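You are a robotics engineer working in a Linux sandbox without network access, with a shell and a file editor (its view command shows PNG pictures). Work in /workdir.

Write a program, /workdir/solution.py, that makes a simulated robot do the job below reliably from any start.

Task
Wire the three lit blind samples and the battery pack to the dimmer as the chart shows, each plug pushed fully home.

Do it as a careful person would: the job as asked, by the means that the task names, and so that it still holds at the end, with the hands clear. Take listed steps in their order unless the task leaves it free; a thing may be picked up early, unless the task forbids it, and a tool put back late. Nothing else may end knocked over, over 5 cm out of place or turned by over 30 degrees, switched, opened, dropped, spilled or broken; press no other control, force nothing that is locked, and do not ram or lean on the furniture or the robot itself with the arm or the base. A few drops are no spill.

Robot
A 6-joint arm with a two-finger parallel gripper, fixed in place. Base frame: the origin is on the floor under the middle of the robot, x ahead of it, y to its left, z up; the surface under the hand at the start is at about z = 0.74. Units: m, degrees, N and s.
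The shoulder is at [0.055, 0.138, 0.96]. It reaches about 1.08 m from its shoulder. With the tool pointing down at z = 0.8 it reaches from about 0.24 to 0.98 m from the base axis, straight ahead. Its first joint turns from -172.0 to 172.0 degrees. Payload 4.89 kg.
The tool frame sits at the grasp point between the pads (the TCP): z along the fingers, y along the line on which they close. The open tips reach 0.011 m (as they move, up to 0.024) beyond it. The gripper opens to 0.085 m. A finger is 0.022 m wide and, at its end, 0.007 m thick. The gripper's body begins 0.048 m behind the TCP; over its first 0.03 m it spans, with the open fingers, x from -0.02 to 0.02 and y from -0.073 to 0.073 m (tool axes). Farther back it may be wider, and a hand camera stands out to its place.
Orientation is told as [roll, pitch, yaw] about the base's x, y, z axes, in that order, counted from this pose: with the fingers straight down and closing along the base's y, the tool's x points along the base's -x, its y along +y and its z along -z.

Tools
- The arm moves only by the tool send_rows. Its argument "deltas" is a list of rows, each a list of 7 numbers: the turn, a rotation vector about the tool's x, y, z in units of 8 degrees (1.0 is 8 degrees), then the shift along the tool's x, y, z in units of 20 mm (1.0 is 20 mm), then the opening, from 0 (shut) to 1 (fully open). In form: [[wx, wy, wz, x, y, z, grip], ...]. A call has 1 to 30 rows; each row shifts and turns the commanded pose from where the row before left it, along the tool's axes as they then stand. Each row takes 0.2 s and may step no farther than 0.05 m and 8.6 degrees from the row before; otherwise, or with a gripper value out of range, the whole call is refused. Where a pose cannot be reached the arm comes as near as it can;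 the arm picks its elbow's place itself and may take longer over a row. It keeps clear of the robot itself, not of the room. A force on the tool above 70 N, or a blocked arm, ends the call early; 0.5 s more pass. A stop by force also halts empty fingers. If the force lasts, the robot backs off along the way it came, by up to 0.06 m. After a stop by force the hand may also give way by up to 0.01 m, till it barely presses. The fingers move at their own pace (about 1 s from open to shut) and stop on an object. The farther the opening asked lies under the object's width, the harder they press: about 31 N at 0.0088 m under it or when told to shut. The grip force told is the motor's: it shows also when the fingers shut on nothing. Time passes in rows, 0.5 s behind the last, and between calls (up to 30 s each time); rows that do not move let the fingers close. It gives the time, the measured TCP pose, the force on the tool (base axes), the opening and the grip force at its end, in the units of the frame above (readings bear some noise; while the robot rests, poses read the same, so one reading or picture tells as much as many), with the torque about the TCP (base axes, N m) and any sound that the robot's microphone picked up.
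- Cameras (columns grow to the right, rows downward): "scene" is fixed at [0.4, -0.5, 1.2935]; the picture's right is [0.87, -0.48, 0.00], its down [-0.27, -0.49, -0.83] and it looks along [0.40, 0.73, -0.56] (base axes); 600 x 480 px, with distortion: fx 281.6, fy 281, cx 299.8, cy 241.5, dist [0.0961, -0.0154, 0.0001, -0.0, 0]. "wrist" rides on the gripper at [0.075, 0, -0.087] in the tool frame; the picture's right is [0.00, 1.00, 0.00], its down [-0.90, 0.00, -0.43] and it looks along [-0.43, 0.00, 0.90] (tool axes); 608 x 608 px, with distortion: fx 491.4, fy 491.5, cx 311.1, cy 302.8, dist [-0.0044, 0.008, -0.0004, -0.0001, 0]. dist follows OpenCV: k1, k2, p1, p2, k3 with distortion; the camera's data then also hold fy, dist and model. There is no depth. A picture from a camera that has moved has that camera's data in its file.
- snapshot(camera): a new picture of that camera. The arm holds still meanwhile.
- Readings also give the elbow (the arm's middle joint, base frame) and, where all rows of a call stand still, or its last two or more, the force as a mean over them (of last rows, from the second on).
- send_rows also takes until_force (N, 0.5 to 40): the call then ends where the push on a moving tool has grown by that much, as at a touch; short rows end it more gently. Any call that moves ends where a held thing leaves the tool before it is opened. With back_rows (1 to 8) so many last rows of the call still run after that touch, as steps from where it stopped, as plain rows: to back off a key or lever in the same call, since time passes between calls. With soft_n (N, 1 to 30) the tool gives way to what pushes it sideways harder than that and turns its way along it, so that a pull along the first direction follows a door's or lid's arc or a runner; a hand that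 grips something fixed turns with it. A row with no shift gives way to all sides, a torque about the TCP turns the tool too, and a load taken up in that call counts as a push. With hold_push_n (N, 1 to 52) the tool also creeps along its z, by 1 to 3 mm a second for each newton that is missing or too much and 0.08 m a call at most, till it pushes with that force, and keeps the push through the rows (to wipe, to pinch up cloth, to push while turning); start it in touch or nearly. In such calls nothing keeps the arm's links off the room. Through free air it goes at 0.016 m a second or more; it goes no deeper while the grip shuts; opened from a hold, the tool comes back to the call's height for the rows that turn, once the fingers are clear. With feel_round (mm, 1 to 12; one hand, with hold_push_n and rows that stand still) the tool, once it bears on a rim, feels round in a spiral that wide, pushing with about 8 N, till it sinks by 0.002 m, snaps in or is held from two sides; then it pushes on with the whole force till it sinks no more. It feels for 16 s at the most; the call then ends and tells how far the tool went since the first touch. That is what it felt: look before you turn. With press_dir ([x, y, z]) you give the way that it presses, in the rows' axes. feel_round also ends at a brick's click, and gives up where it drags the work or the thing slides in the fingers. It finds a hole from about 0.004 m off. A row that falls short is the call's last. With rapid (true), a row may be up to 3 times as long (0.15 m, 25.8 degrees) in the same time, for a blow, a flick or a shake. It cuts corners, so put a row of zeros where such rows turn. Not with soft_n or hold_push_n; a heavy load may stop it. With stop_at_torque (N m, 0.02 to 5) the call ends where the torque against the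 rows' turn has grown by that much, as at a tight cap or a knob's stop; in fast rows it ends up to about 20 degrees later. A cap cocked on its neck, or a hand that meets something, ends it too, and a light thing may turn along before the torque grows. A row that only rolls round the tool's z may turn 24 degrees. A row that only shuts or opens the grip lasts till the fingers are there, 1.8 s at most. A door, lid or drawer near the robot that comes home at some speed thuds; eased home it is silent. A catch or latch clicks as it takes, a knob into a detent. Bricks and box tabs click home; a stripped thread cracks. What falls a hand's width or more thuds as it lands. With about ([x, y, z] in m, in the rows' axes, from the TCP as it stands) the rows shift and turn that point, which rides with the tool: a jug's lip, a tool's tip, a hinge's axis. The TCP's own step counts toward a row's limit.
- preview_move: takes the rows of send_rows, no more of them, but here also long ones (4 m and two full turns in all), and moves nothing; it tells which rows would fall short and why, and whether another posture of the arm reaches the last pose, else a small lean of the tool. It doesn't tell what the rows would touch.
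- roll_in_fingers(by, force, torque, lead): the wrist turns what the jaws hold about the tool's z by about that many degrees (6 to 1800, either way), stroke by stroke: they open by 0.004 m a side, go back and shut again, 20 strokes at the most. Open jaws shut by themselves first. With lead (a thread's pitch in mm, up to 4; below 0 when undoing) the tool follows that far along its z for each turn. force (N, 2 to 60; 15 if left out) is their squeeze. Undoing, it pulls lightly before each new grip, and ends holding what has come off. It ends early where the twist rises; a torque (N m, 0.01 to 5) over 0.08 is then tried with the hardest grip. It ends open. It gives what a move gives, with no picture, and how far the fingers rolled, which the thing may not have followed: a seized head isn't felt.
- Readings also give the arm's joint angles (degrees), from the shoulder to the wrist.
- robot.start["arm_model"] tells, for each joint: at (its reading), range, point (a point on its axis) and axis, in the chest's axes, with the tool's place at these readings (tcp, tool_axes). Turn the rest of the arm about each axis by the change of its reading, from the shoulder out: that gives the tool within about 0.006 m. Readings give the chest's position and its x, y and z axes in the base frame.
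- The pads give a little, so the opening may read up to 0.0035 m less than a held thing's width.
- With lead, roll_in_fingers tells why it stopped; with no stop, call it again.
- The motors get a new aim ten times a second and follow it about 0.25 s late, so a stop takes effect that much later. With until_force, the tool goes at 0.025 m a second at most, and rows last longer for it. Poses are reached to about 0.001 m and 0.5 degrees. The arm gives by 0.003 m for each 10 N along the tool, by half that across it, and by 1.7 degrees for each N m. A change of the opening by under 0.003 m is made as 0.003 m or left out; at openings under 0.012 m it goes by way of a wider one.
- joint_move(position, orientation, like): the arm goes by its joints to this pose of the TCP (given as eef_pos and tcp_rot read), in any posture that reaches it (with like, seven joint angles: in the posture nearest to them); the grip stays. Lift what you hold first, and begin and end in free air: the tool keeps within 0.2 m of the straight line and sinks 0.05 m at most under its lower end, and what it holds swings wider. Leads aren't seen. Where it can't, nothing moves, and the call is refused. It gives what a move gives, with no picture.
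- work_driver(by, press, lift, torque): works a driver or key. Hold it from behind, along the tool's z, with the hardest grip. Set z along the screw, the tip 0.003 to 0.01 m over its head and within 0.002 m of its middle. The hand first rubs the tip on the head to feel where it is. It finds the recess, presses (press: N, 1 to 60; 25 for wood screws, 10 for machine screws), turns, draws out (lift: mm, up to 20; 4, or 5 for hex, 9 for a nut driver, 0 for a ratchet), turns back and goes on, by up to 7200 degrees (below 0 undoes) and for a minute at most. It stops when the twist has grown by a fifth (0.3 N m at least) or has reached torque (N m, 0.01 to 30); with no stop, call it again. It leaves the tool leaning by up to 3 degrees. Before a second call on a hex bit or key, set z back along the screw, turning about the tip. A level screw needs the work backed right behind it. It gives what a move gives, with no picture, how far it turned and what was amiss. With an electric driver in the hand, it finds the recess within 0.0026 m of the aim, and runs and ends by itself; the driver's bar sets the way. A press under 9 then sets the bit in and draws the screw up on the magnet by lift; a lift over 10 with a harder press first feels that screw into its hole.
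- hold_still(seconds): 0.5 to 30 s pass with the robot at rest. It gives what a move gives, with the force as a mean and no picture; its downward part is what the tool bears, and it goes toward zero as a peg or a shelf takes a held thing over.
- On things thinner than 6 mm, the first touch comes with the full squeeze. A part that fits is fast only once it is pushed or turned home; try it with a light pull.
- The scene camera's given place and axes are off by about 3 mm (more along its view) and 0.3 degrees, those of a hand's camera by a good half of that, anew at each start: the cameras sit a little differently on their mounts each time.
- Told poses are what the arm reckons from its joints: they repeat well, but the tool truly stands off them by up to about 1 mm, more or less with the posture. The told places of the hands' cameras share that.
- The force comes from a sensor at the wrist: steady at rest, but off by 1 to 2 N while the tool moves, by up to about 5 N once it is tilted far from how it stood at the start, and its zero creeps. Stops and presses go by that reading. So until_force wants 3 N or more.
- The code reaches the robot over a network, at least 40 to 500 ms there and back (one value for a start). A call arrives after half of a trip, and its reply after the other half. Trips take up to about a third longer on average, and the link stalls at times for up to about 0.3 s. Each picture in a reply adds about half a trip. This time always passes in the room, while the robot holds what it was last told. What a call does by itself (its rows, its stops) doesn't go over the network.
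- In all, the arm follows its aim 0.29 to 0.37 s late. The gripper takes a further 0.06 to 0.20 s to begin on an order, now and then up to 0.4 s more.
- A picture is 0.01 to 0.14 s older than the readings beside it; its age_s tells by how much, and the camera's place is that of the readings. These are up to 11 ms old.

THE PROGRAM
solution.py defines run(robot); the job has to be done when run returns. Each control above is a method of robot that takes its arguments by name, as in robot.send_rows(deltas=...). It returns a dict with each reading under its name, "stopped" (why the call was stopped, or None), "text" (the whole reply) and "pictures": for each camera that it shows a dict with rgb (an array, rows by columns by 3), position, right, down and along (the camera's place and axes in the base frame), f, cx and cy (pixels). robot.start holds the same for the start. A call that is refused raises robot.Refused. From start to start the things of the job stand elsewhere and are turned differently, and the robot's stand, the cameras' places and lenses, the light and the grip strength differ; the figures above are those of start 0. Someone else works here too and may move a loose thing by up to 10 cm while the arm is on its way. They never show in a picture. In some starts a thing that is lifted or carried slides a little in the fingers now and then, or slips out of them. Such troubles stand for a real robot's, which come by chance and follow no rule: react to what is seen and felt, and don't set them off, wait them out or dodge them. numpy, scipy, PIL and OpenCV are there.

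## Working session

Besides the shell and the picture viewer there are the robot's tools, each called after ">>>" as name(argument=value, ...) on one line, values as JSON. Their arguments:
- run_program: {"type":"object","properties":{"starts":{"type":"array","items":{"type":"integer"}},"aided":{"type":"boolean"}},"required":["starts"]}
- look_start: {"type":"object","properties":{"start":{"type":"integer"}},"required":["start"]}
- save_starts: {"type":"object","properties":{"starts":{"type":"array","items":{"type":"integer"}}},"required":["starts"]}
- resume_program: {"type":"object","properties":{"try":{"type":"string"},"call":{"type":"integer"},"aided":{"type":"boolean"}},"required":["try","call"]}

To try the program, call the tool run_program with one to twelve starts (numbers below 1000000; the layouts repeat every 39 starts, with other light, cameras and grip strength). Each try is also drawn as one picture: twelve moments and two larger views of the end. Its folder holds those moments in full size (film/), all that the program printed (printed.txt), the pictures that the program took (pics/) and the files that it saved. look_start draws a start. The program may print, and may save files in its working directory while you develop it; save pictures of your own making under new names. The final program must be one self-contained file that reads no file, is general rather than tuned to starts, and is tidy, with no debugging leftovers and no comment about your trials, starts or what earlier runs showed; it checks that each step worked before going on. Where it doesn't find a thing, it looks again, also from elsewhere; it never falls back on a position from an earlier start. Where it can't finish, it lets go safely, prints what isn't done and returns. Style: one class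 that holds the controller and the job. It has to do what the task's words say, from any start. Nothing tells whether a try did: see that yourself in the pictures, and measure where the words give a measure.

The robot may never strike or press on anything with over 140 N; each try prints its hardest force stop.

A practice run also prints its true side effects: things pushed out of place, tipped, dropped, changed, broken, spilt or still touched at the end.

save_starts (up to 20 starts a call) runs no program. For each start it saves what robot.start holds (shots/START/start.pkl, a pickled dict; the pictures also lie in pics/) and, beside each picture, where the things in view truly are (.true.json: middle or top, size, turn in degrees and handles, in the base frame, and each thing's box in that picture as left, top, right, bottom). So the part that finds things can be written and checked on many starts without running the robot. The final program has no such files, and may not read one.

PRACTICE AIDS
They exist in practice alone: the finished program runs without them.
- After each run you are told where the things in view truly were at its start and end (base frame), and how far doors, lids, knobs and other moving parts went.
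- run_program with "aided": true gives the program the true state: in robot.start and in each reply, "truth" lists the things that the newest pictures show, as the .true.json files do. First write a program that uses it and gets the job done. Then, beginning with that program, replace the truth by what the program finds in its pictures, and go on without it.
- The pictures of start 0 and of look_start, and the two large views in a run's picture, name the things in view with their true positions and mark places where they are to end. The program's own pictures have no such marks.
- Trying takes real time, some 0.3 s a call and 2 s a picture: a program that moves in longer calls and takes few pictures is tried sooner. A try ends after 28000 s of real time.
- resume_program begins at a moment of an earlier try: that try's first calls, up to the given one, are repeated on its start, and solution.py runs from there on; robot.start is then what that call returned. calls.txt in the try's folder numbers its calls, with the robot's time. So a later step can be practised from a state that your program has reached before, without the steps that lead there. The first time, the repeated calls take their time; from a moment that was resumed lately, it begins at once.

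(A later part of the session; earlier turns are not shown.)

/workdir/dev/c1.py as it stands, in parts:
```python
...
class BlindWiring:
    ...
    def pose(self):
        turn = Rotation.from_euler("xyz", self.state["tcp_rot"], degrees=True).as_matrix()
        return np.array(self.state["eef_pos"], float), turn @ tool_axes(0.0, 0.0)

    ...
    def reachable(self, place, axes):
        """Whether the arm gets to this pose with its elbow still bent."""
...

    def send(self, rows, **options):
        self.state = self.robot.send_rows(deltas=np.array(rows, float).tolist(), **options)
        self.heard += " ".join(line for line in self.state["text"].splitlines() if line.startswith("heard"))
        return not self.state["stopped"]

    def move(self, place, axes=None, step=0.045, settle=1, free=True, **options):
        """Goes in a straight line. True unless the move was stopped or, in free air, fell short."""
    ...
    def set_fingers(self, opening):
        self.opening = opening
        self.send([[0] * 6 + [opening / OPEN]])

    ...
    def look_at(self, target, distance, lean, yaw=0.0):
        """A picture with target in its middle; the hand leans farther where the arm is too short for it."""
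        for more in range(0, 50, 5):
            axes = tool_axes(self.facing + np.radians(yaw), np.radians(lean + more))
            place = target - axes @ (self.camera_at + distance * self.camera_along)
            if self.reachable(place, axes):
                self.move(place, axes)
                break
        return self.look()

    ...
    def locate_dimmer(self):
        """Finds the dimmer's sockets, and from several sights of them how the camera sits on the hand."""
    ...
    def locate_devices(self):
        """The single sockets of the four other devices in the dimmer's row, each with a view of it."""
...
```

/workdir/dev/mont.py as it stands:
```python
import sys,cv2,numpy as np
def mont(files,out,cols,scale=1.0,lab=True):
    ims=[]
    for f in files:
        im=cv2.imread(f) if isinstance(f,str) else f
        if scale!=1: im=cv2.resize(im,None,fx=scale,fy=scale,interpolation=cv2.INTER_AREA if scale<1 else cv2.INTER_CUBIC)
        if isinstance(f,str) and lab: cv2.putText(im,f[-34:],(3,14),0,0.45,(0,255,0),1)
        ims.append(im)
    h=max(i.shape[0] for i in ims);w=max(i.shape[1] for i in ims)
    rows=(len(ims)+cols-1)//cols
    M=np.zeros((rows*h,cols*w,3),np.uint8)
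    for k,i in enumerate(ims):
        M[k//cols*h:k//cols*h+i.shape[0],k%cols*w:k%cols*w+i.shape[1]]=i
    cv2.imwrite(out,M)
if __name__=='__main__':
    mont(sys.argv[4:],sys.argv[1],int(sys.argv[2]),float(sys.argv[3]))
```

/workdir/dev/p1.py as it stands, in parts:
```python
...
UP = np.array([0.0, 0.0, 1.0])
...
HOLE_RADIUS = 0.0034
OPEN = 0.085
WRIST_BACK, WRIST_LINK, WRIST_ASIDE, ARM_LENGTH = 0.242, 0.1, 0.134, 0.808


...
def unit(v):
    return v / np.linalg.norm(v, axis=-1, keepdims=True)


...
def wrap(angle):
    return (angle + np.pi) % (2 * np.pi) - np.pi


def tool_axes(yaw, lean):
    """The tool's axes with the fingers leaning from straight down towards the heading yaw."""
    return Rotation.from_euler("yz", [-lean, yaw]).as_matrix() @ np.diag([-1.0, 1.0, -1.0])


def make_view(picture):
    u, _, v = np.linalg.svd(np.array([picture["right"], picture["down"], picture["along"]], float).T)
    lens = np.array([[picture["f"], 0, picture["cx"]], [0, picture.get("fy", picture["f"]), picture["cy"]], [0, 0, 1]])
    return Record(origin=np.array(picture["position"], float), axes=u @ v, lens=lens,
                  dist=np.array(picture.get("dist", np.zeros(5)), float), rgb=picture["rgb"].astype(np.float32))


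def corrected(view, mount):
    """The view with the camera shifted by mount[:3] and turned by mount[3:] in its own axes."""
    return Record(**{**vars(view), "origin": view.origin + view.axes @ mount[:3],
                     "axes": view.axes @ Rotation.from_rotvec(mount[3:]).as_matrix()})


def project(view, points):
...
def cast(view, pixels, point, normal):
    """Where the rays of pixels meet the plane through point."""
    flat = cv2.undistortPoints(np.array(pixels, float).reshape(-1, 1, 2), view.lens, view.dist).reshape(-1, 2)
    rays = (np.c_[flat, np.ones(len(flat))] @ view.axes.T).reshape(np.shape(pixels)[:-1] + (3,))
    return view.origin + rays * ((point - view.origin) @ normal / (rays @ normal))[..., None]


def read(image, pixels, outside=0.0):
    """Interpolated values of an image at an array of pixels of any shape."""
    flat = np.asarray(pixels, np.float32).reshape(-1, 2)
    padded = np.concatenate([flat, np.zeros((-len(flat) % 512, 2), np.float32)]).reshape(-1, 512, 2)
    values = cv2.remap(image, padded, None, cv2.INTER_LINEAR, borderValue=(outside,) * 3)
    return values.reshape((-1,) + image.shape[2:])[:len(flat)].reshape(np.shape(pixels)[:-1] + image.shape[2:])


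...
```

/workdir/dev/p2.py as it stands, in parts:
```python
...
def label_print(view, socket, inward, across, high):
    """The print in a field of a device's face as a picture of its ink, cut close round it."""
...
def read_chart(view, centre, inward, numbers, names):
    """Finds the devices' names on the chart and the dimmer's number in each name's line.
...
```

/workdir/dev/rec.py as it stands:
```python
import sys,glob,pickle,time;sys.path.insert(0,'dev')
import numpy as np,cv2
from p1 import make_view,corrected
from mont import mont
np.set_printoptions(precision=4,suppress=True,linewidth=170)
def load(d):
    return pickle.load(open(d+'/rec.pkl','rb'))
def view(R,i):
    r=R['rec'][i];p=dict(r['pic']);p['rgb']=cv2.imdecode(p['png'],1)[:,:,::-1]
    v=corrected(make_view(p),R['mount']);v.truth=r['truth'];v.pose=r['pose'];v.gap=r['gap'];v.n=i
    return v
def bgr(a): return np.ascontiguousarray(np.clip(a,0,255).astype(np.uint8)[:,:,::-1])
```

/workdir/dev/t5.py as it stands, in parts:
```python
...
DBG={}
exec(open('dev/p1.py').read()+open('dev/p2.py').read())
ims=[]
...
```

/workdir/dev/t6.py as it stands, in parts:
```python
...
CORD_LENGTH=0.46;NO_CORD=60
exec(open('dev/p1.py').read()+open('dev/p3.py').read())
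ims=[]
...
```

```bash
cd /workdir; python3 - <<'E'
import re
s=open('dev/p1.py').read()
s=s.replace('''OPEN = 0.085
WRIST_BACK, WRIST_LINK, WRIST_ASIDE, ARM_LENGTH = 0.242, 0.1, 0.134, 0.808
''','''
PLUG_WIDTH = 0.013           # a plug's own axes: x along its pin, from the middle of its body
PLUG_FRONT, PIN_TIP, SLEEVE_END = 0.014, 0.024, -0.024
CORD_LENGTH = 0.447          # from sleeve to sleeve
NO_CORD = 40.0               # the cost of a traced path that is taken for no cord at all

OPEN, AJAR = 0.085, 0.02
FINGER_TIP, FINGER_HALF, FINGER_THICK = 0.0244, 0.011, 0.007
WRIST_BACK, WRIST_LINK, WRIST_ASIDE, ARM_LENGTH = 0.242, 0.1, 0.134, 0.808
HAND = np.array([(x, side * y, z) for side in (-1, 1) for x, y, z in (       # its corners, fingers aside
    (-0.02, 0.04, -0.02), (0.02, 0.04, -0.02), (-0.02, 0.068, -0.048), (0.02, 0.068, -0.048),
    (-0.02, 0.073, -0.078), (0.02, 0.073, -0.078), (-0.054, 0.015, -0.083), (-0.054, 0.015, -0.12),
    (0.088, 0.015, -0.083), (0.1, 0.015, -0.105), (-0.045, 0.045, -0.2), (0.045, 0.045, -0.2))])
''')
s=s.replace('''def make_view(picture):''','''def level_axes(yaw):
    return Rotation.from_euler("z", yaw).as_matrix()


def yaw_of(direction):
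    return np.arctan2(direction[1], direction[0])


def grid(*ranges):
    return np.array(list(itertools.product(*ranges)), float)


def make_view(picture):''')
open('dev/p1.py','w').write(s)
s=open('dev/p2.py').read()
s=re.sub(r'    DBG.*\n','',s); open('dev/p2.py','w').write(s)
E
cat > dev/p3.py <<'E'

# ---------------------------------------------------------------- plugs and leads

def colour_shades(view):
    """Pictures in which white and red leads are bright, with the colour cast taken out."""
    typical = np.median(view.rgb[:len(view.rgb) // 2].reshape(-1, 3), 0) + 1
    r, g, b = np.moveaxis(view.rgb * (typical.mean() / typical).astype(np.float32), 2, 0)
    return {"white": g - 0.5 * np.abs(r - g) - 0.5 * np.abs(b - g), "red": r - g - 1.5 * np.maximum(g - b, 0), "grey": g}


def lead_masks(view, width):
    """For each colour, 0 to 1 for how surely a pixel shows a lead; width is some three plugs' in pixels."""
    shades = colour_shades(view)
    ground = cv2.medianBlur(np.clip(shades["grey"], 0, 255).astype(np.uint8), 2 * int(width / 1.5) + 1) + 8.0
    ground = np.minimum(ground, 1.3 * np.median(ground[:len(ground) // 2])).astype(np.float32)
    return {"white": np.clip((shades["white"] / ground - 1.1) / 0.5, 0, 1),
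            "red": np.clip((shades["red"] / ground - 0.2) / 0.5, 0, 1)}


def foreign_areas(view, width):
    """Where the picture shows something wide that hasn't the table's colour, such as a book or the floor."""
    rgb = cv2.medianBlur(view.rgb.astype(np.uint8), 2 * int(width / 3) + 1) + 10.0
    tint = rgb / rgb.mean(2, keepdims=True)
    other = np.abs(tint - np.median(tint[:len(tint) // 2].reshape(-1, 3), 0)).max(2) > 0.13
    other = cv2.morphologyEx(other.astype(np.uint8), cv2.MORPH_CLOSE, np.ones((int(width), int(width)), np.uint8))
    return cv2.morphologyEx(other, cv2.MORPH_OPEN, np.ones((int(0.7 * width),) * 2, np.uint8)).astype(np.float32)


def in_sight(view, pixels):
    """Whether pixels lie in the picture and clear of the open fingers."""
    across, down = np.moveaxis((pixels - view.lens[:2, 2]) / view.lens[0, 0], -1, 0)
    inside = (pixels > 1).all(-1) & (pixels < np.array(view.rgb.shape[1::-1]) - 2).all(-1)
    return inside & ((down < 0.1) | (np.abs(across) < 0.31)) & (down < 0.55)


def find_plugs(mask, count):
    """The likeliest plugs in a map with one pixel to the millimetre, as (score, complex pixel, angle)."""
    rows, cols = np.nonzero(cv2.blur(mask, (7, 7)) > 0.7)
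    centres = np.c_[cols, rows][(rows + cols) % 2 == 0].astype(np.float32)
    if not len(centres):
        return []
    parts = ((1.0, grid((-12, -8, -4, 0, 4, 8, 12), (-5, -2, 2, 5))),       # the body
             (0.4, grid((-16, -20, -24, -28), (0,))),                       # its sleeve and cord
             (-0.3, grid((-10, -5, 0, 5, 10), (-10, 10))),                  # the bare table round them
             (-0.3, grid((19, 22, 26, 30), (-4, 0, 4))),
             (-0.2, grid((-19, -23), (-7.5, 7.5))))
    angles = np.radians(np.arange(0, 360, 5))
    scores = np.zeros((len(angles), len(centres)))
    for score, angle in zip(scores, angles):
        turn = np.array([[np.cos(angle), np.sin(angle)], [-np.sin(angle), np.cos(angle)]])
        for weight, offsets in parts:
            score += weight * read(mask, centres[:, None] + offsets @ turn).mean(1)
    best, angle, points, plugs = scores.max(0), angles[scores.argmax(0)], centres @ [1, 1j], []
    while len(plugs) < count and best.max() > 0.95:
        i = best.argmax()
        apart = (points - points[i]) * np.exp(-1j * angle[i])
        near = (-32 < apart.real) & (apart.real < 24) & (np.abs(apart.imag) < 9.5)
        alike = near & (best > best[i] - 0.03) & (np.cos(angle - angle[i]) > 0.9)
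        plugs.append((best[i], points[alike].mean(), angle[i] + wrap(angle[alike] - angle[i]).mean()))
        best[near] = 0
    return plugs


def trace_cords(strength, start, ends):
    """Follows a cord from start along a map by a beam search. Points are complex pixels; start and each
    of ends tell the point and angle at which a cord leaves a plug, and how loosely these are known.

    Returns for each end the (cost, path) of the best cord of the leads' length that gets there."""
    step, turns = 4.0, np.array([-0.42, -0.28, -0.17, -0.09, -0.04, 0, 0.04, 0.09, 0.17, 0.28, 0.42])
    aside, askew = grid(np.arange(-3, 3.1, 1), np.arange(-0.4, 0.41, 0.1)).T
    points, angles = start.point + 1j * start.loose * aside * np.exp(1j * start.angle), start.angle + askew
    costs, history = 0.05 * aside ** 2 + 4 * askew ** 2, [(points, None)]
    best = [(NO_CORD, None)] * len(ends)
    for k in range(1, int((CORD_LENGTH * 1000 + 50) / step)):
        parents = np.repeat(np.arange(len(points)), len(turns))
        angles = (angles[:, None] + turns).ravel()
        points = points[parents] + step * np.exp(1j * angles)
        costs = (costs[:, None] + 14 * turns ** 2).ravel() + 1.2 * (1 - read(strength, np.c_[points.real, points.imag]))
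        order = np.argsort(costs)
        cells = (np.round(points.real / 1.3) * 4096 + np.round(points.imag / 1.3)) * 4096 + np.round(angles / 0.09)
        keep = order[np.sort(np.unique(cells[order], return_index=True)[1])[:2000]]
        points, angles, costs = points[keep], angles[keep], costs[keep]
        history.append((points, parents[keep]))
        for i, end in enumerate(ends):
            offset = (points - end.point) * np.exp(-1j * end.angle)
            there = np.nonzero(np.abs(offset.real) < step)[0]
            misfit = (k * step + offset.real[there] - CORD_LENGTH * 1000) / (4.5 * (start.loose + end.loose))
            total = (costs[there] + 0.08 * (offset.imag[there] / end.loose) ** 2
                     + 4 * wrap(angles[there] + np.pi - end.angle) ** 2 + np.minimum(misfit ** 2, 4 * np.abs(misfit)))
            if len(there) and total.min() < best[i][0]:
                index, path = there[total.argmin()], []
                for layer, links in history[::-1]:
                    path.append(layer[index])
                    index = index if links is None else links[index]
                best[i] = (total.min(), np.array(path[::-1]))
    return best


def pairings(pairs):
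    """All ways to choose from pairs so that no two share an item."""
    yield ()
    for k, pair in enumerate(pairs):
        for rest in pairings([other for other in pairs[k + 1:] if not set(other) & set(pair)]):
            yield (pair,) + rest


def find_leads(strength, ends, count):
    """Up to count pairs of ends that a cord joins, as (end, end, path, margin over the next best pairing)."""
    traces = [trace_cords(strength, end, ends) for end in ends]
    costs, paths = {}, {}
    for i, j in itertools.combinations(range(len(ends)), 2):
        first, last = (i, j) if traces[i][j][0] < traces[j][i][0] else (j, i)
        cost, path = traces[first][last]
        if cost + ends[i].doubt + ends[j].doubt < NO_CORD:
            costs[i, j], paths[i, j] = cost + ends[i].doubt + ends[j].doubt - NO_CORD, path[::1 if first == i else -1]
    ranked = sorted((sum(costs[pair] for pair in pairs), pairs) for pairs in pairings(list(costs)) if len(pairs) <= count)
    least, best = ranked[0]
    return [(ends[i], ends[j], paths[i, j], next(cost for cost, pairs in ranked if (i, j) not in pairs) - least)
            for i, j in best]


def plug_parts():
    """The corners of a plug's convex parts: body, sleeve, pin and the cord's start."""
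    ball = unit(np.delete(grid(*[(-1, 0, 1)] * 3), 13, 0))
    body = grid((-0.0112, 0.0122), (-0.0047, 0.0047), (-0.0047, 0.0047))[:, None] + 0.0018 * ball
    around = np.arange(16) * np.pi / 8

    def rod(*rings):
        return np.array([(x, radius * np.cos(a), radius * np.sin(a)) for x, radius in rings for a in around])
    return (body.reshape(-1, 3), rod((-0.013, 0.0044), (SLEEVE_END, 0.003)),
            rod((PLUG_FRONT, 0.0023), (PIN_TIP, 0.0023)), rod((SLEEVE_END, 0.0025), (SLEEVE_END - 0.015, 0.0035)))


def plug_outline(view, place, axes):
    """Points on the outline of a plug's body and sleeve, in its own axes, with outward normals in the picture."""
    parts = plug_parts()
    pixels = [project(view, place + part @ axes.T).astype(np.float32) for part in parts]
    hulls = [cv2.convexHull(px, returnPoints=False).ravel() for px in pixels]
    points, normals = [], []
    for own, count in ((0, 64), (1, 28)):
        ring = np.r_[hulls[own], hulls[own][0]]
        edges = np.diff(pixels[own][ring], axis=0)
        run = np.r_[0, np.cumsum(np.linalg.norm(edges, axis=1))]
        for spot in np.interp((np.arange(count) + 0.5) / count * run[-1], run, np.arange(len(ring))):
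            k, share = int(spot), spot % 1
            pixel = (pixels[own][ring[k]] + share * edges[k]).tolist()
            if all(cv2.pointPolygonTest(pixels[i][hulls[i]], pixel, True) < -1.5 for i in range(4) if i != own):
                points.append((1 - share) * parts[own][ring[k]] + share * parts[own][ring[k + 1]])
                normals.append(unit(np.array([edges[k, 1], -edges[k, 0]])))
    return np.reshape(points, (-1, 3)), np.reshape(normals, (-1, 2))


def fit_plug(views, colour, place, axes, spread):
    """Lays a plug's outline on the edges in the views. spread tells how far the guess may be off: shifts and
    turns in the plug's own axes. Returns its place and axes, and the share of the outline that was found."""
    shades = [cv2.GaussianBlur(np.log(np.maximum(colour_shades(view)[colour], 0) + 60), (0, 0), 0.8) for view in views]
    spread = np.r_[spread, 0.5]                 # the last unknown is how far blur moves edges outwards

    def posed(x):
        return place + axes @ (x * spread)[:3], axes @ Rotation.from_rotvec((x * spread)[3:6]).as_matrix()

    def misses(x):
        at, turned = posed(x)
        seen = [weights * (((project(view, at + points @ turned.T) - edges) * normals).sum(1) + x[6] * spread[6])
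                for view, points, normals, edges, weights in found]
        return np.concatenate(seen + [x])

    x = np.zeros(7)
    for reach in (12, 9, 6, 4, 3, 3):
        at, turned = posed(x)
        offsets, found = np.arange(-reach, reach + 0.1, 0.25), []
        for view, shade in zip(views, shades):
            points, normals = plug_outline(view, at, turned)
            if len(points):
                pixels = project(view, at + points @ turned.T)
                fall = -np.gradient(read(shade, pixels[:, None] + offsets[:, None] * normals[:, None]), 0.25, axis=1)
                fall = ndimage.gaussian_filter1d(fall, 2, axis=1)
                best = (fall * (1 - 0.4 * (offsets / reach) ** 2)).argmax(1)
                crest = np.maximum(fall - 0.7 * fall[np.arange(len(best)), best, None], 0) + 1e-9
                crest *= np.abs(offsets - offsets[best, None]) < 2
                edges = pixels + normals * (crest @ offsets / crest.sum(1))[:, None]
                found.append((view, points, normals, edges, np.clip(fall.max(1) / 0.05 - 0.3, 0, 1)))
        x = least_squares(misses, x, loss="cauchy", f_scale=reach / 4, max_nfev=12).x
    weights = np.concatenate([np.zeros(0)] + [entry[4] for entry in found])
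    return (*posed(x), np.sum((np.abs(misses(x)[:-7]) < 1.2 * weights) & (weights > 0.5)) / max(len(weights), 1))

E
cat > dev/t8.py <<'E'
from rec import *
exec(open('dev/p1.py').read()+open('dev/p3.py').read())
import json
def draw(v,at,ax,half=70,sc=3):
    c=project(v,at).astype(int);im=bgr(v.rgb);im=cv2.copyMakeBorder(im,half,half,half,half,0)[c[1]:c[1]+2*half,c[0]:c[0]+2*half]
    im=cv2.resize(im,None,fx=sc,fy=sc,interpolation=cv2.INTER_CUBIC)
    P,N=plug_outline(v,at,ax)
    for p in project(v,at+P@ax.T): cv2.circle(im,tuple(np.round((p-c+half+.5)*sc-.5).astype(int)),1,(0,0,255),-1)
    return im
if __name__=='__main__':
  ims=[]
  for n,z,sp in (('002',0,0),('004',0,0),('011',0,1),('014',0.0285,1)):
    p=json.load(open(f'runs/005_start0/pics/{n}_wrist.json'));p['rgb']=cv2.imread(f'runs/005_start0/pics/{n}_wrist.png')[:,:,::-1]
    v=make_view(p);t=time.time()
    at,ax,q=fit_plug([v],'white',np.array([0.611,-0.02,0.7465+z]),level_axes(np.radians(16)),[.004,.004,.002,.1,.1,.15])
    print(n,at,Rotation.from_matrix(ax).as_euler('xyz',degrees=True),q,time.time()-t);ims.append(draw(v,at,ax,75,3))
  mont(ims,'dev/a.png',4)
E
python3 dev/t8.py
```

```text
002 [ 0.6134 -0.0207  0.7467] [-0.0657  0.4751 16.3441] 1.0 0.03805351257324219
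004 [ 0.6132 -0.0204  0.7469] [-0.4844  0.5001 16.2306] 1.0 0.03711199760437012
011 [ 0.6134 -0.0208  0.7469] [-1.7381 -0.8007 16.3269] 0.6491228070175439 0.04245257377624512
014 [ 0.6138 -0.0205  0.7753] [-1.6514 -0.4714 16.8085] 0.6842105263157895 0.04194927215576172
```

View /workdir/dev/a.png

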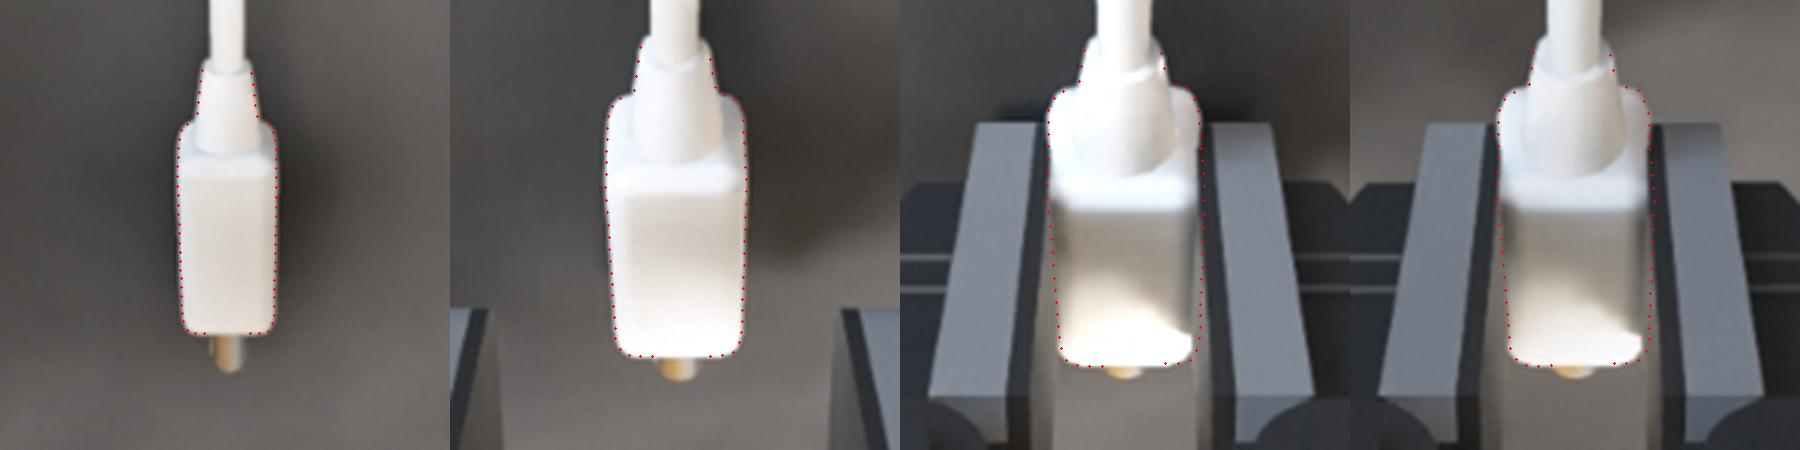

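```bash
cd /workdir; python3 - <<'E'
s=open('dev/c1.py').read()
s=s.replace('''    def send(self, rows, **options):''','''    def depth(self, points):
        """How far points lie in front of the devices' faces."""
        return (self.centre - points) @ self.inward

    def aside(self, points):
        return (points - self.centre) @ self.right

    def roomy(self, place, axes, opening, margin=0.003):
        """Whether the arm reaches this pose with the hand clear of the devices and its body clear of the table."""
        if self.centre is not None:
            half = opening / 2 + FINGER_THICK
            tips = place + grid((-FINGER_HALF, FINGER_HALF), (-half, half), (FINGER_TIP,)) @ axes.T
            body = place + HAND @ axes.T
            low = np.r_[tips, body][np.r_[tips, body][:, 2] < self.table + 0.3]
            if (self.depth(low) < margin).any() or body[:, 2].min() < self.table + 0.022:
                return False
        return self.reachable(place, axes)

    def send(self, rows, **options):''')
s=s.replace('''            if self.reachable(place, axes):
                self.move(place, axes)''','''            if self.roomy(place, axes, self.opening, 0.01):
                self.move(place, axes)''')
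s=s.replace('''the hand leans farther where the arm is too short for it.''','''the hand leans farther where it lacks reach or room.''')
open('dev/c1.py','w').write(s)
E
cat > dev/c2.py <<'E'

    def read_links(self):
        """The connections that the chart asks for, each with its lead's colour and its sockets, left first."""
        holes, view = self.locate_dimmer()
        numbers = [label_print(view, hole, self.inward, (-0.015, 0.015), (0.008, 0.028)) for hole in holes]
        devices = self.locate_devices()
        names = [label_print(view, place, self.inward, (-0.044, 0.044), (-0.031, -0.014)) for place, view in devices]
        for aside, distance, lean in ((0, 0.4, 45), (0.06, 0.33, 45), (-0.06, 0.33, 45), (0, 0.3, 35), (0.1, 0.4, 35),
                                      (-0.1, 0.4, 35), (0, 0.36, 55)):
            view = self.look_at(self.centre + 0.1 * self.inward + 0.11 * UP + aside * self.right, distance, lean)
            lines = read_chart(view, self.centre, self.inward, numbers, names)
            if lines:
                break
        else:
            raise RuntimeError("the chart couldn't be read")
        pairs = [("white", device, hole) for device, hole in lines.items()]
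        pairs.append(("red", (set(range(4)) - set(lines)).pop(), (set(range(4)) - set(lines.values())).pop()))
        return [Record(colour=colour, failures=0, sockets=[
            Record(place=place, filled=False) for place in sorted((devices[device][0], holes[hole]), key=self.aside)])
            for colour, device, hole in pairs]

    # ---- the leads on the table; its map has one pixel to the millimetre, written as complex numbers

    def on_table(self, point, height=0.0):
        flat = self.centre + (np.real(point)[..., None] / 1000 - 0.6) * self.right - np.imag(point)[..., None] / 1000 * self.inward
        return flat * [1, 1, 0] + (self.table + height) * UP

    def on_map(self, place):
        return 1000 * (self.aside(place) + 0.6 + 1j * self.depth(place))

    def survey(self, colour, first, attempt):
        """Maps the table and traces the leads of a colour. The first picture is taken at first, along the row."""
        self.set_fingers(OPEN)
        rows, cols = np.mgrid[:460, :1200]
        points = self.on_table(cols + 1j * rows, 0.004)
        nearest, source = np.full(rows.shape, np.inf), np.zeros(rows.shape, int)
        layers = {name: np.zeros(rows.shape, np.float32) for name in ("white", "red", "foreign")}
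        spacing, depth = ((0.28, 0.18), (0.22, 0.22), (0.25, 0.14))[attempt % 3]
        asides = [first + k * spacing for k in range(-4, 5) if abs(first + k * spacing) < 0.33 + spacing / 2]
        views = []
        for aside in sorted(np.clip(asides, -0.4, 0.4), reverse=self.aside(self.aim[0]) > 0):
            view = self.look_at(self.on_table(1000 * np.complex128(aside + 0.6 + 1j * depth)), 0.435, -10)
            pixels = project(view, points)
            away = np.where(in_sight(view, pixels), np.abs(self.aside(points) - aside), np.inf)
            away *= 0.4 if abs(aside - first) < 0.05 else 1
            taken = away < nearest
            nearest[taken], source[taken] = away[taken], len(views)
            for name, image in {**lead_masks(view, 40), "foreign": foreign_areas(view, 40)}.items():
                layers[name][taken] = read(image, pixels[taken])
            views.append(view)
        usable = (1 - cv2.dilate(layers["foreign"], np.ones((7, 7), np.uint8))) * (rows > 7)
        mask, any_lead = layers[colour] * usable, np.maximum(layers["white"], layers["red"]) * usable
        links = [link for link in self.links if link.colour == colour]
        unfinished = [link for link in links if not all(socket.filled for socket in link.sockets)]
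        ends = []
        for link in links:
            for socket in (socket for socket in link.sockets if socket.filled):
                sleeve = socket.place + (SLEEVE_END - PLUG_FRONT) * self.inward
                view = views[source[40, int(self.on_map(sleeve).real)]]
                point = self.on_map(cast(view, project(view, sleeve), points[0, 0], UP))
                ends.append(Record(point=point, angle=np.pi / 2, loose=2.0, doubt=0.0, link=link))
        seated = [end.point for end in ends]
        ends = [end for end in ends if any(end.link is link for link in unfinished)]
        loose = sum(not socket.filled for link in links for socket in link.sockets)
        for score, point, angle in find_plugs(mask, loose + 4):
            sleeve = point + 1000 * SLEEVE_END * np.exp(1j * angle)
            if not any(abs(sleeve - other) < 12 for other in seated):
                view = views[source[int(point.imag), int(point.real)]]
                place = cast(view, project(view, self.on_table(point, 0.004)), (self.table + PLUG_WIDTH / 2) * UP, UP)
                ends.append(Record(point=sleeve, angle=angle + np.pi, loose=1.0, doubt=30 * max(1.3 - score, 0), link=None,
                                   place=place, axes=level_axes(self.facing - np.pi / 2 - angle), colour=colour))
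        strength = np.clip(cv2.GaussianBlur(np.maximum(mask, 0.6 * any_lead), (0, 0), 1.0) / 0.85, 0, 1)
        self.clutter = np.maximum(any_lead, 1 - usable) > 0.4
        leads = []
        for one, other, path, margin in find_leads(strength, ends, len(unfinished)):
            one.cord, other.cord = self.on_table(path, 0.002), self.on_table(path[::-1], 0.002)
            leads.append(Record(ends=[one, other], margin=margin))
        self.note("survey", colour=colour, ends=ends, leads=leads, layers=layers, strength=strength)
        return leads

    def next_step(self, attempt):
        """Chooses the plug to move next and its link and socket: a begun lead's other end before a new lead."""
        unfinished = [link for link in self.links if not all(socket.filled for socket in link.sockets)]
        link = min(unfinished, key=lambda link: (link.failures // 6, not any(s.filled for s in link.sockets), link.colour == "red"))
        filled = [socket for socket in link.sockets if socket.filled]
        first = self.aside(filled[0].place) if filled else (0.0, 0.1, -0.1)[attempt % 3]
        leads = self.survey(link.colour, first, attempt)
        if filled:
            for lead in leads:
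                if lead.ends[0].link is link and lead.ends[1].link is None and lead.margin > 4:
                    return lead.ends[1], link, next(socket for socket in link.sockets if not socket.filled)
            link.failures += 1
            return None
        links = [other for other in unfinished if other.colour == link.colour and not any(s.filled for s in other.sockets)]
        plugs = [end for lead in leads for end in lead.ends if end.link is None]
        pairs = [sorted(lead.ends, key=lambda end: self.aside(end.place)) for lead in leads if lead.ends[0].link is None]
        if not pairs:
            link.failures += 1
            return None
        matched = min((list(zip(pairs, order)) for order in itertools.permutations(links)), key=lambda matched: sum(
            self.aside(plug.place - socket.place + self.centre) ** 2 for pair, link in matched for plug, socket in zip(pair, link.sockets)))
        steps = []
        for pair, link in matched:
            for side in (0, 1):
                plug, mate, socket = pair[side], pair[1 - side], link.sockets[side]
                width = (self.aside(socket.place) - self.aside(mate.place)) * (1 if side else -1)
                covered = sum(abs(self.aside(other.place) - self.aside(socket.place)) < 0.03 and self.depth(other.place) < 0.13
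                              for other in plugs if other is not plug)
                steps.append((abs(width - 0.19) + 0.08 * covered + 0.05 * link.failures, plug, link, socket))
        return min(steps, key=lambda step: step[0])[1:]

    # ---- taking hold

    def inspect(self, plug):
        """Measures a loose plug from two close sights. Returns those, or None if it isn't where it was."""
        yaw = np.clip(np.degrees(wrap(yaw_of(plug.axes[:, 0]) - self.facing)), -40, 40)
        views = [self.look_at(plug.place - 0.01 * plug.axes[:, 0], 0.21, 8, yaw + turn) for turn in (-30, 30)]
        place, axes, share = fit_plug(views, plug.colour, plug.place, plug.axes, [0.004, 0.004, 0.003, 0.15, 0.12, 0.15])
        self.note("inspect", place=place, axes=axes, share=share, guess=plug.place, views=views)
        if share < 0.55 or np.linalg.norm(place - plug.place) > 0.015:
            return None
        plug.place, plug.axes = place, axes
        return views

    def crowding(self, views, place, axes, inner, opening):
        """The share of the fingers' way down to this pose in which the views show a lead."""
        reach = np.linspace(inner, opening / 2 + FINGER_THICK + 0.001, 5)
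        local = grid(np.linspace(-0.012, 0.012, 9), np.r_[-reach, reach], FINGER_TIP + np.r_[0.002, -0.001:-0.035:-0.003])
        points = place + local @ axes.T
        height = points[:, 2] - self.table
        points = points[(height > 0.0015) & ((height < 0.005) | (np.abs(local[:, 1]) > inner + 0.002))]
        seen = []
        for view in views:
            pixels = project(view, points)
            on_table = self.depth(cast(view, pixels, self.table * UP, UP)) > 0.003
            seen.append(np.where(on_table & in_sight(view, pixels), read(view.leads, pixels), np.nan))
        return np.mean(np.nan_to_num(np.fmin.reduce(seen)) > 0.6)

    def body_grip(self, plug, socket):
        """The tool's pose for holding a plug's body so that it can be put in the socket, or None."""
        yaw, pitch = yaw_of(plug.axes[:, 0]), np.arcsin(plug.axes[2, 0])
        if abs(wrap(yaw - yaw_of(plug.place))) > np.radians(115) or abs(pitch) > np.radians(15):
            return None
        for lean in np.radians((25, 28, 31, 34, 37, 40)):
            axes, at_socket = tool_axes(yaw, lean + pitch), tool_axes(self.facing, lean)
            lowest = self.table + 0.001 + FINGER_HALF * np.sin(lean + pitch)
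            tip = np.r_[plug.place[:2], max(plug.place[2] - 0.001, lowest)]
            seat = socket.place - PLUG_FRONT * self.inward - FINGER_TIP * at_socket[:, 2]
            if self.roomy(tip - FINGER_TIP * axes[:, 2], axes, AJAR) and self.roomy(seat, at_socket, AJAR, 0.0):
                return tip - FINGER_TIP * axes[:, 2], axes
        return None

    def grip(self, place, axes, opening, widths):
        """Lowers the fingers to this pose and shuts them. True if they hold something between widths thick."""
        self.opening = opening
        self.move(place - 0.05 * axes[:, 2], axes)
        self.move(place - 0.015 * axes[:, 2])
        corner = (place + FINGER_TIP * axes[:, 2])[2] - FINGER_HALF * abs(axes[2, 0])
        touched = not self.move(place + 0.003 * axes[:, 2] * (corner < self.table + 0.002), step=0.004, free=False, until_force=4)
        short = (place - self.pose()[0]) @ axes[:, 2]
        self.note("touch", touched=touched, short=short)
        if short < 0.0015:
            self.move(place - axes[:, 2] * (short + 0.001) * touched, axes, free=False)
            self.set_fingers(0.0)
            self.send([[0] * 7])
            if widths[0] < self.state["finger_gap"] < widths[1]:
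                return True
        self.let_go(opening)
        return False

    def let_go(self, opening):
        self.set_fingers(opening)
        place, axes = self.aim
        self.move(place - 0.06 * axes[:, 2] - 0.01 * self.inward)

    def holding(self):
        return self.state["finger_gap"] > 0.002

    def carry(self, place, axes=None):
        """Moves what is held, gently enough to feel a cord that catches."""
        for _ in range(3):
            if self.move(place, axes, step=0.02, until_force=7):
                break
            if not self.holding() or np.linalg.norm(self.force()) > 5:
                return False
        return self.holding()

    # ---- plugging in

    def held_pose(self, colour, held):
        """Where a picture shows the plug between the fingers, in the tool's axes; None if it shows none."""
        place, axes = self.pose()
        view = self.look()
        at, turned, share = fit_plug([view], colour, place + axes @ held[0], axes @ held[1], [0.003, 0.001, 0.003, 0.02, 0.15, 0.02])
        self.note("held", place=at, axes=turned, share=share, guess=place + axes @ held[0], views=[view])
        return ((at - place) @ axes, axes.T @ turned) if share > 0.4 else None

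    def seat_pose(self, socket, held):
        """The tool's pose with the held plug home in the socket."""
        axes = level_axes(self.facing) @ held[1].T
        return socket.place - PLUG_FRONT * self.inward - axes @ held[0], axes

    def push_home(self, seat, axes):
        """Pushes the pin in, giving way sideways. True once it has snapped in."""
        self.move(seat - 0.016 * self.inward, axes)
        rest, self.heard = self.force(), ""
        aim = seat - 0.011 * self.inward
        for _ in range(16):
            aim = aim + 0.002 * self.inward
            self.move(aim, axes, free=False)
            force = self.force() - rest
            push = -force @ self.inward
            self.note("push", short=(seat - self.pose()[0]) @ self.inward, force=force)
            aim = aim + 0.00012 * (force + push * self.inward)
            if "snap" in self.heard or push > 24 or (seat - self.pose()[0]) @ self.inward < -0.003:
                break
        self.move(aim - 0.0002 * max(push, 0) * self.inward, axes, free=False)
        return "snap" in self.heard

    def plug_in(self, plug, socket):
        views = self.inspect(plug)
        if views is None:
            return False
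        for view in views:
            view.leads = np.maximum(*lead_masks(view, 90).values())
        grip = self.body_grip(plug, socket)
        crowding = grip and self.crowding(views, *grip, 0.009, AJAR)
        self.note("grip", crowding=crowding)
        if grip is None:
            return False
        if not self.grip(*grip, AJAR, (0.0115, 0.0145)):
            return False
        place, axes = self.pose()
        along = unit(plug.axes[:, 0] @ axes * [1, 0, 1])
        held = (plug.place - place) @ axes * [1, 0, 1], np.c_[along, [0, 1, 0], np.cross(along, [0, 1, 0])]
        first = self.held_pose(plug.colour, held)
        seat, seat_axes = self.seat_pose(socket, held)
        drawn = place - 0.025 * plug.axes[:, 0] + 0.008 * UP
        raised = drawn - max(0.07 - self.depth(plug.place) - 0.025, 0) * self.inward + 0.055 * UP
        hover = seat - 0.07 * self.inward
        if self.carry(drawn) and self.carry(raised) and self.carry(hover + 0.035 * UP, seat_axes) and self.carry(hover):
            now = self.held_pose(plug.colour, held)
            if first and now:
                self.note("slip", shift=(now[0] - first[0]) @ held[1], turn=Rotation.from_matrix(first[1].T @ now[1]).as_rotvec())
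            socket.filled = self.push_home(seat, seat_axes)
        self.let_go(AJAR)
        return socket.filled

    def run(self):
        self.links = self.read_links()
        for attempt in range(14):
            if all(socket.filled for link in self.links for socket in link.sockets):
                break
            step = self.next_step(self.misses)
            self.misses = 0 if step else self.misses + 1
            if step:
                plug, link, socket = step
                self.note("step", plug=plug.place, socket=socket.place)
                link.failures += not self.plug_in(plug, socket)
        self.move(self.on_table(np.complex128(600 + 300j), 0.3), tool_axes(self.facing, 0.0))

E
sed -i 's/        self.centre = None  .*/&\n        self.links, self.misses = [], 0/' dev/c1.py
cat > dev/hook.py <<'E'


# ==== DEV
import pickle,sys,time as _t,traceback
np.set_printoptions(precision=4,suppress=True,linewidth=250)
def _who(n):
    f=sys._getframe(2); names=[]
    while f and len(names)<n:
        if f.f_code.co_name[0]!='<' and f.f_code.co_name not in('move','send','look'): names.append(f.f_code.co_name)
        f=f.f_back
    return names
class Dev(BlindWiring):
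    def __init__(s,robot):
        s.rec=[]; s.notes=[]; s.out=open('log.txt','w'); s.n=0; s.truth=None; s.t0=_t.time()
        super().__init__(robot)
    def say(s,*a):
        print('%.1f'%s.state['clock'],*a,file=s.out,flush=True)
    def send(s,rows,**o):
        r=super().send(rows,**o); st=s.state; s.n+=1
        s.say(' send#%d'%s.n,_who(1)[0],len(rows),o or '',st['eef_pos'],st['tcp_rot'],'F',st['wrist_force'],'gap',st['finger_gap'],st['gripper_force'],(st['stopped'] or '')[:90],[l for l in st['text'].splitlines() if l.startswith('heard')] or '')
        return r
    def look(s):
        r=s.robot.snapshot(camera='wrist'); p=r['pictures']['wrist']; s.n+=1
        q={k:v for k,v in p.items() if k!='rgb'}; q['png']=cv2.imencode('.png',p['rgb'][:,:,::-1])[1]
        s.truth=r.get('truth')
        s.rec.append(dict(pic=q,by=_who(3),mount=s.mount.copy(),truth=s.truth,pose=s.pose(),gap=s.state['finger_gap'],clock=s.state['clock']))
        s.say(' look#%d'%s.n,len(s.rec)-1,_who(2))
        v=corrected(make_view(p),s.mount); v.n=len(s.rec)-1
        return v
    def note(s,what,**k):
        import copy
        if 'views' in k: k['views']=[v.n for v in k['views']]
        show={}
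        if what=='survey':
            L=k.pop('layers');st=k.pop('strength')
            k['png']=cv2.imencode('.png',(np.dstack([L['foreign'],L['white'],L['red']])*255).astype(np.uint8))[1]
            show=dict(colour=k['colour'],doubt=[round(float(e.doubt),1) for e in k['ends']],margins=[round(float(l.margin),1) for l in k['leads']])
        else:
            for n,v in k.items():
                if n=='axes': v=Rotation.from_matrix(v).as_euler('xyz',degrees=True).round(1)
                if n=='turn': v=np.degrees(v).round(1)
                show[n]=round(float(v),4) if isinstance(v,(float,np.floating)) else v
            if what in('inspect','held') and s.truth:
                T=[t for t in s.truth if 'plug' in t['name']]
                if T:
                    t=min(T,key=lambda t:np.linalg.norm(np.array(t['middle'])-k['place']))
                    show['err_mm']=((k['place']-t['middle'])*1000).round(1);show['tturn']=t.get('turn')
        k=copy.deepcopy(k);k.update(what=what,clock=s.state['clock'],last=len(s.rec)-1);s.notes.append(k)
        s.say(what.upper(),' '.join('%s=%s'%i for i in show.items()))
    def dump(s,**k):
        pickle.dump(dict(rec=s.rec,notes=s.notes,centre=s.centre,facing=s.facing,mount=s.mount,table=s.table,links=s.links,**k),open('rec.pkl','wb'))
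def run(robot):
    d=Dev(robot)
    try: d.run()
    except Exception: traceback.print_exc(file=sys.stdout)
    finally:
        d.dump();print('filled',[[int(k.filled) for k in l.sockets] for l in d.links],'fail',[l.failures for l in d.links],'pics',len(d.rec),'clock',d.state['clock'],'real',int(_t.time()-d.t0))
E
cat > dev/build.sh <<'E'
cd /workdir; cat dev/p1.py dev/p2.py dev/p3.py dev/c1.py dev/c2.py dev/hook.py > solution.py; python3 -m py_compile solution.py && echo built
E
sh dev/build.sh; python3 -c "
import json;print(json.load(open('shots/0/pics/000_wrist.true.json'))['things'][:3])"
```

```text
built
[{'name': 'red lead', 'centre': [0.556, 0.536, 0.743], 'corners': [[0.64, 0.441, 0.746], [0.673, 0.588, 0.746], [0.506, 0.595, 0.742], [0.499, 0.49, 0.742]], 'top_z': 0.747, 'box': [590, 243, 625, 318]}, {'name': 'red plug', 'centre': [0.694, 0.583, 0.746], 'size': [0.013, 0.013, 0.048], 'yaw': -102.0, 'tilt': 90, 'foot_top_z': [0.74, 0.753]}, {'name': 'red plug', 'centre': [0.662, 0.437, 0.746], 'size': [0.013, 0.013, 0.048], 'yaw': -102.0, 'tilt': 90, 'foot_top_z': [0.74, 0.753], 'box': [568, 316, 595, 356]}]
```

```bash
cd /workdir; sed -i "s/t\['middle'\]/t['centre']/g; s/show\['tturn'\]=t.get('turn')/show['tyaw']=(t.get('yaw',0)+90,t.get('tilt'))/" dev/hook.py; sh dev/build.sh
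```

```text
built
```

>>> run_program(starts=[0], aided=true)

```text
start 0: the program ran to its end; ended at 508 s after 353 calls; force stops 0; side effects: none; picture: runs/008_start0/film.png
truly, at the start (base frame, m): red lead middle [0.556, 0.536, 0.743]; red plug middle [0.694, 0.583, 0.746], turned -102.0 degrees; red plug middle [0.662, 0.437, 0.746], turned -102.0 degrees; white lead middle [0.573, 0.318, 0.743]; white plug middle [0.708, 0.373, 0.746], turned -100.0 degrees; white plug middle [0.683, 0.22, 0.746], turned -98.0 degrees; white lead middle [0.57, 0.17, 0.744]; white plug middle [0.681, 0.267, 0.746], turned -85.0 degrees; white plug middle [0.705, 0.109, 0.746], turned -80.0 degrees; white lead middle [0.512, -0.127, 0.743]; white plug middle [0.611, -0.02, 0.746], turned -74.0 degrees; white plug middle [0.653, -0.164, 0.746], turned -74.0 degrees
truly, at the end (base frame, m): red lead middle [0.631, 0.42, 0.757]; red plug middle [0.734, 0.57, 0.775], turned -90.0 degrees; red plug middle [0.735, 0.27, 0.775], turned -90.0 degrees; white lead middle [0.62, 0.295, 0.754]; white plug middle [0.734, 0.42, 0.775], turned -90.0 degrees; white plug middle [0.735, 0.176, 0.775], turned -90.0 degrees; white lead middle [0.619, 0.102, 0.755]; white plug middle [0.734, 0.222, 0.775], turned -90.0 degrees; white plug middle [0.733, -0.02, 0.775], turned -90.0 degrees; white lead middle [0.633, -0.023, 0.752]; white plug middle [0.733, 0.13, 0.774], turned -91.0 degrees; white plug middle [0.734, -0.17, 0.775], turned -91.0 degrees
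filled [[1, 1], [1, 1], [1, 1], [1, 1]] fail [0, 2, 0, 0] pics 89 clock 507.7 real 695
```

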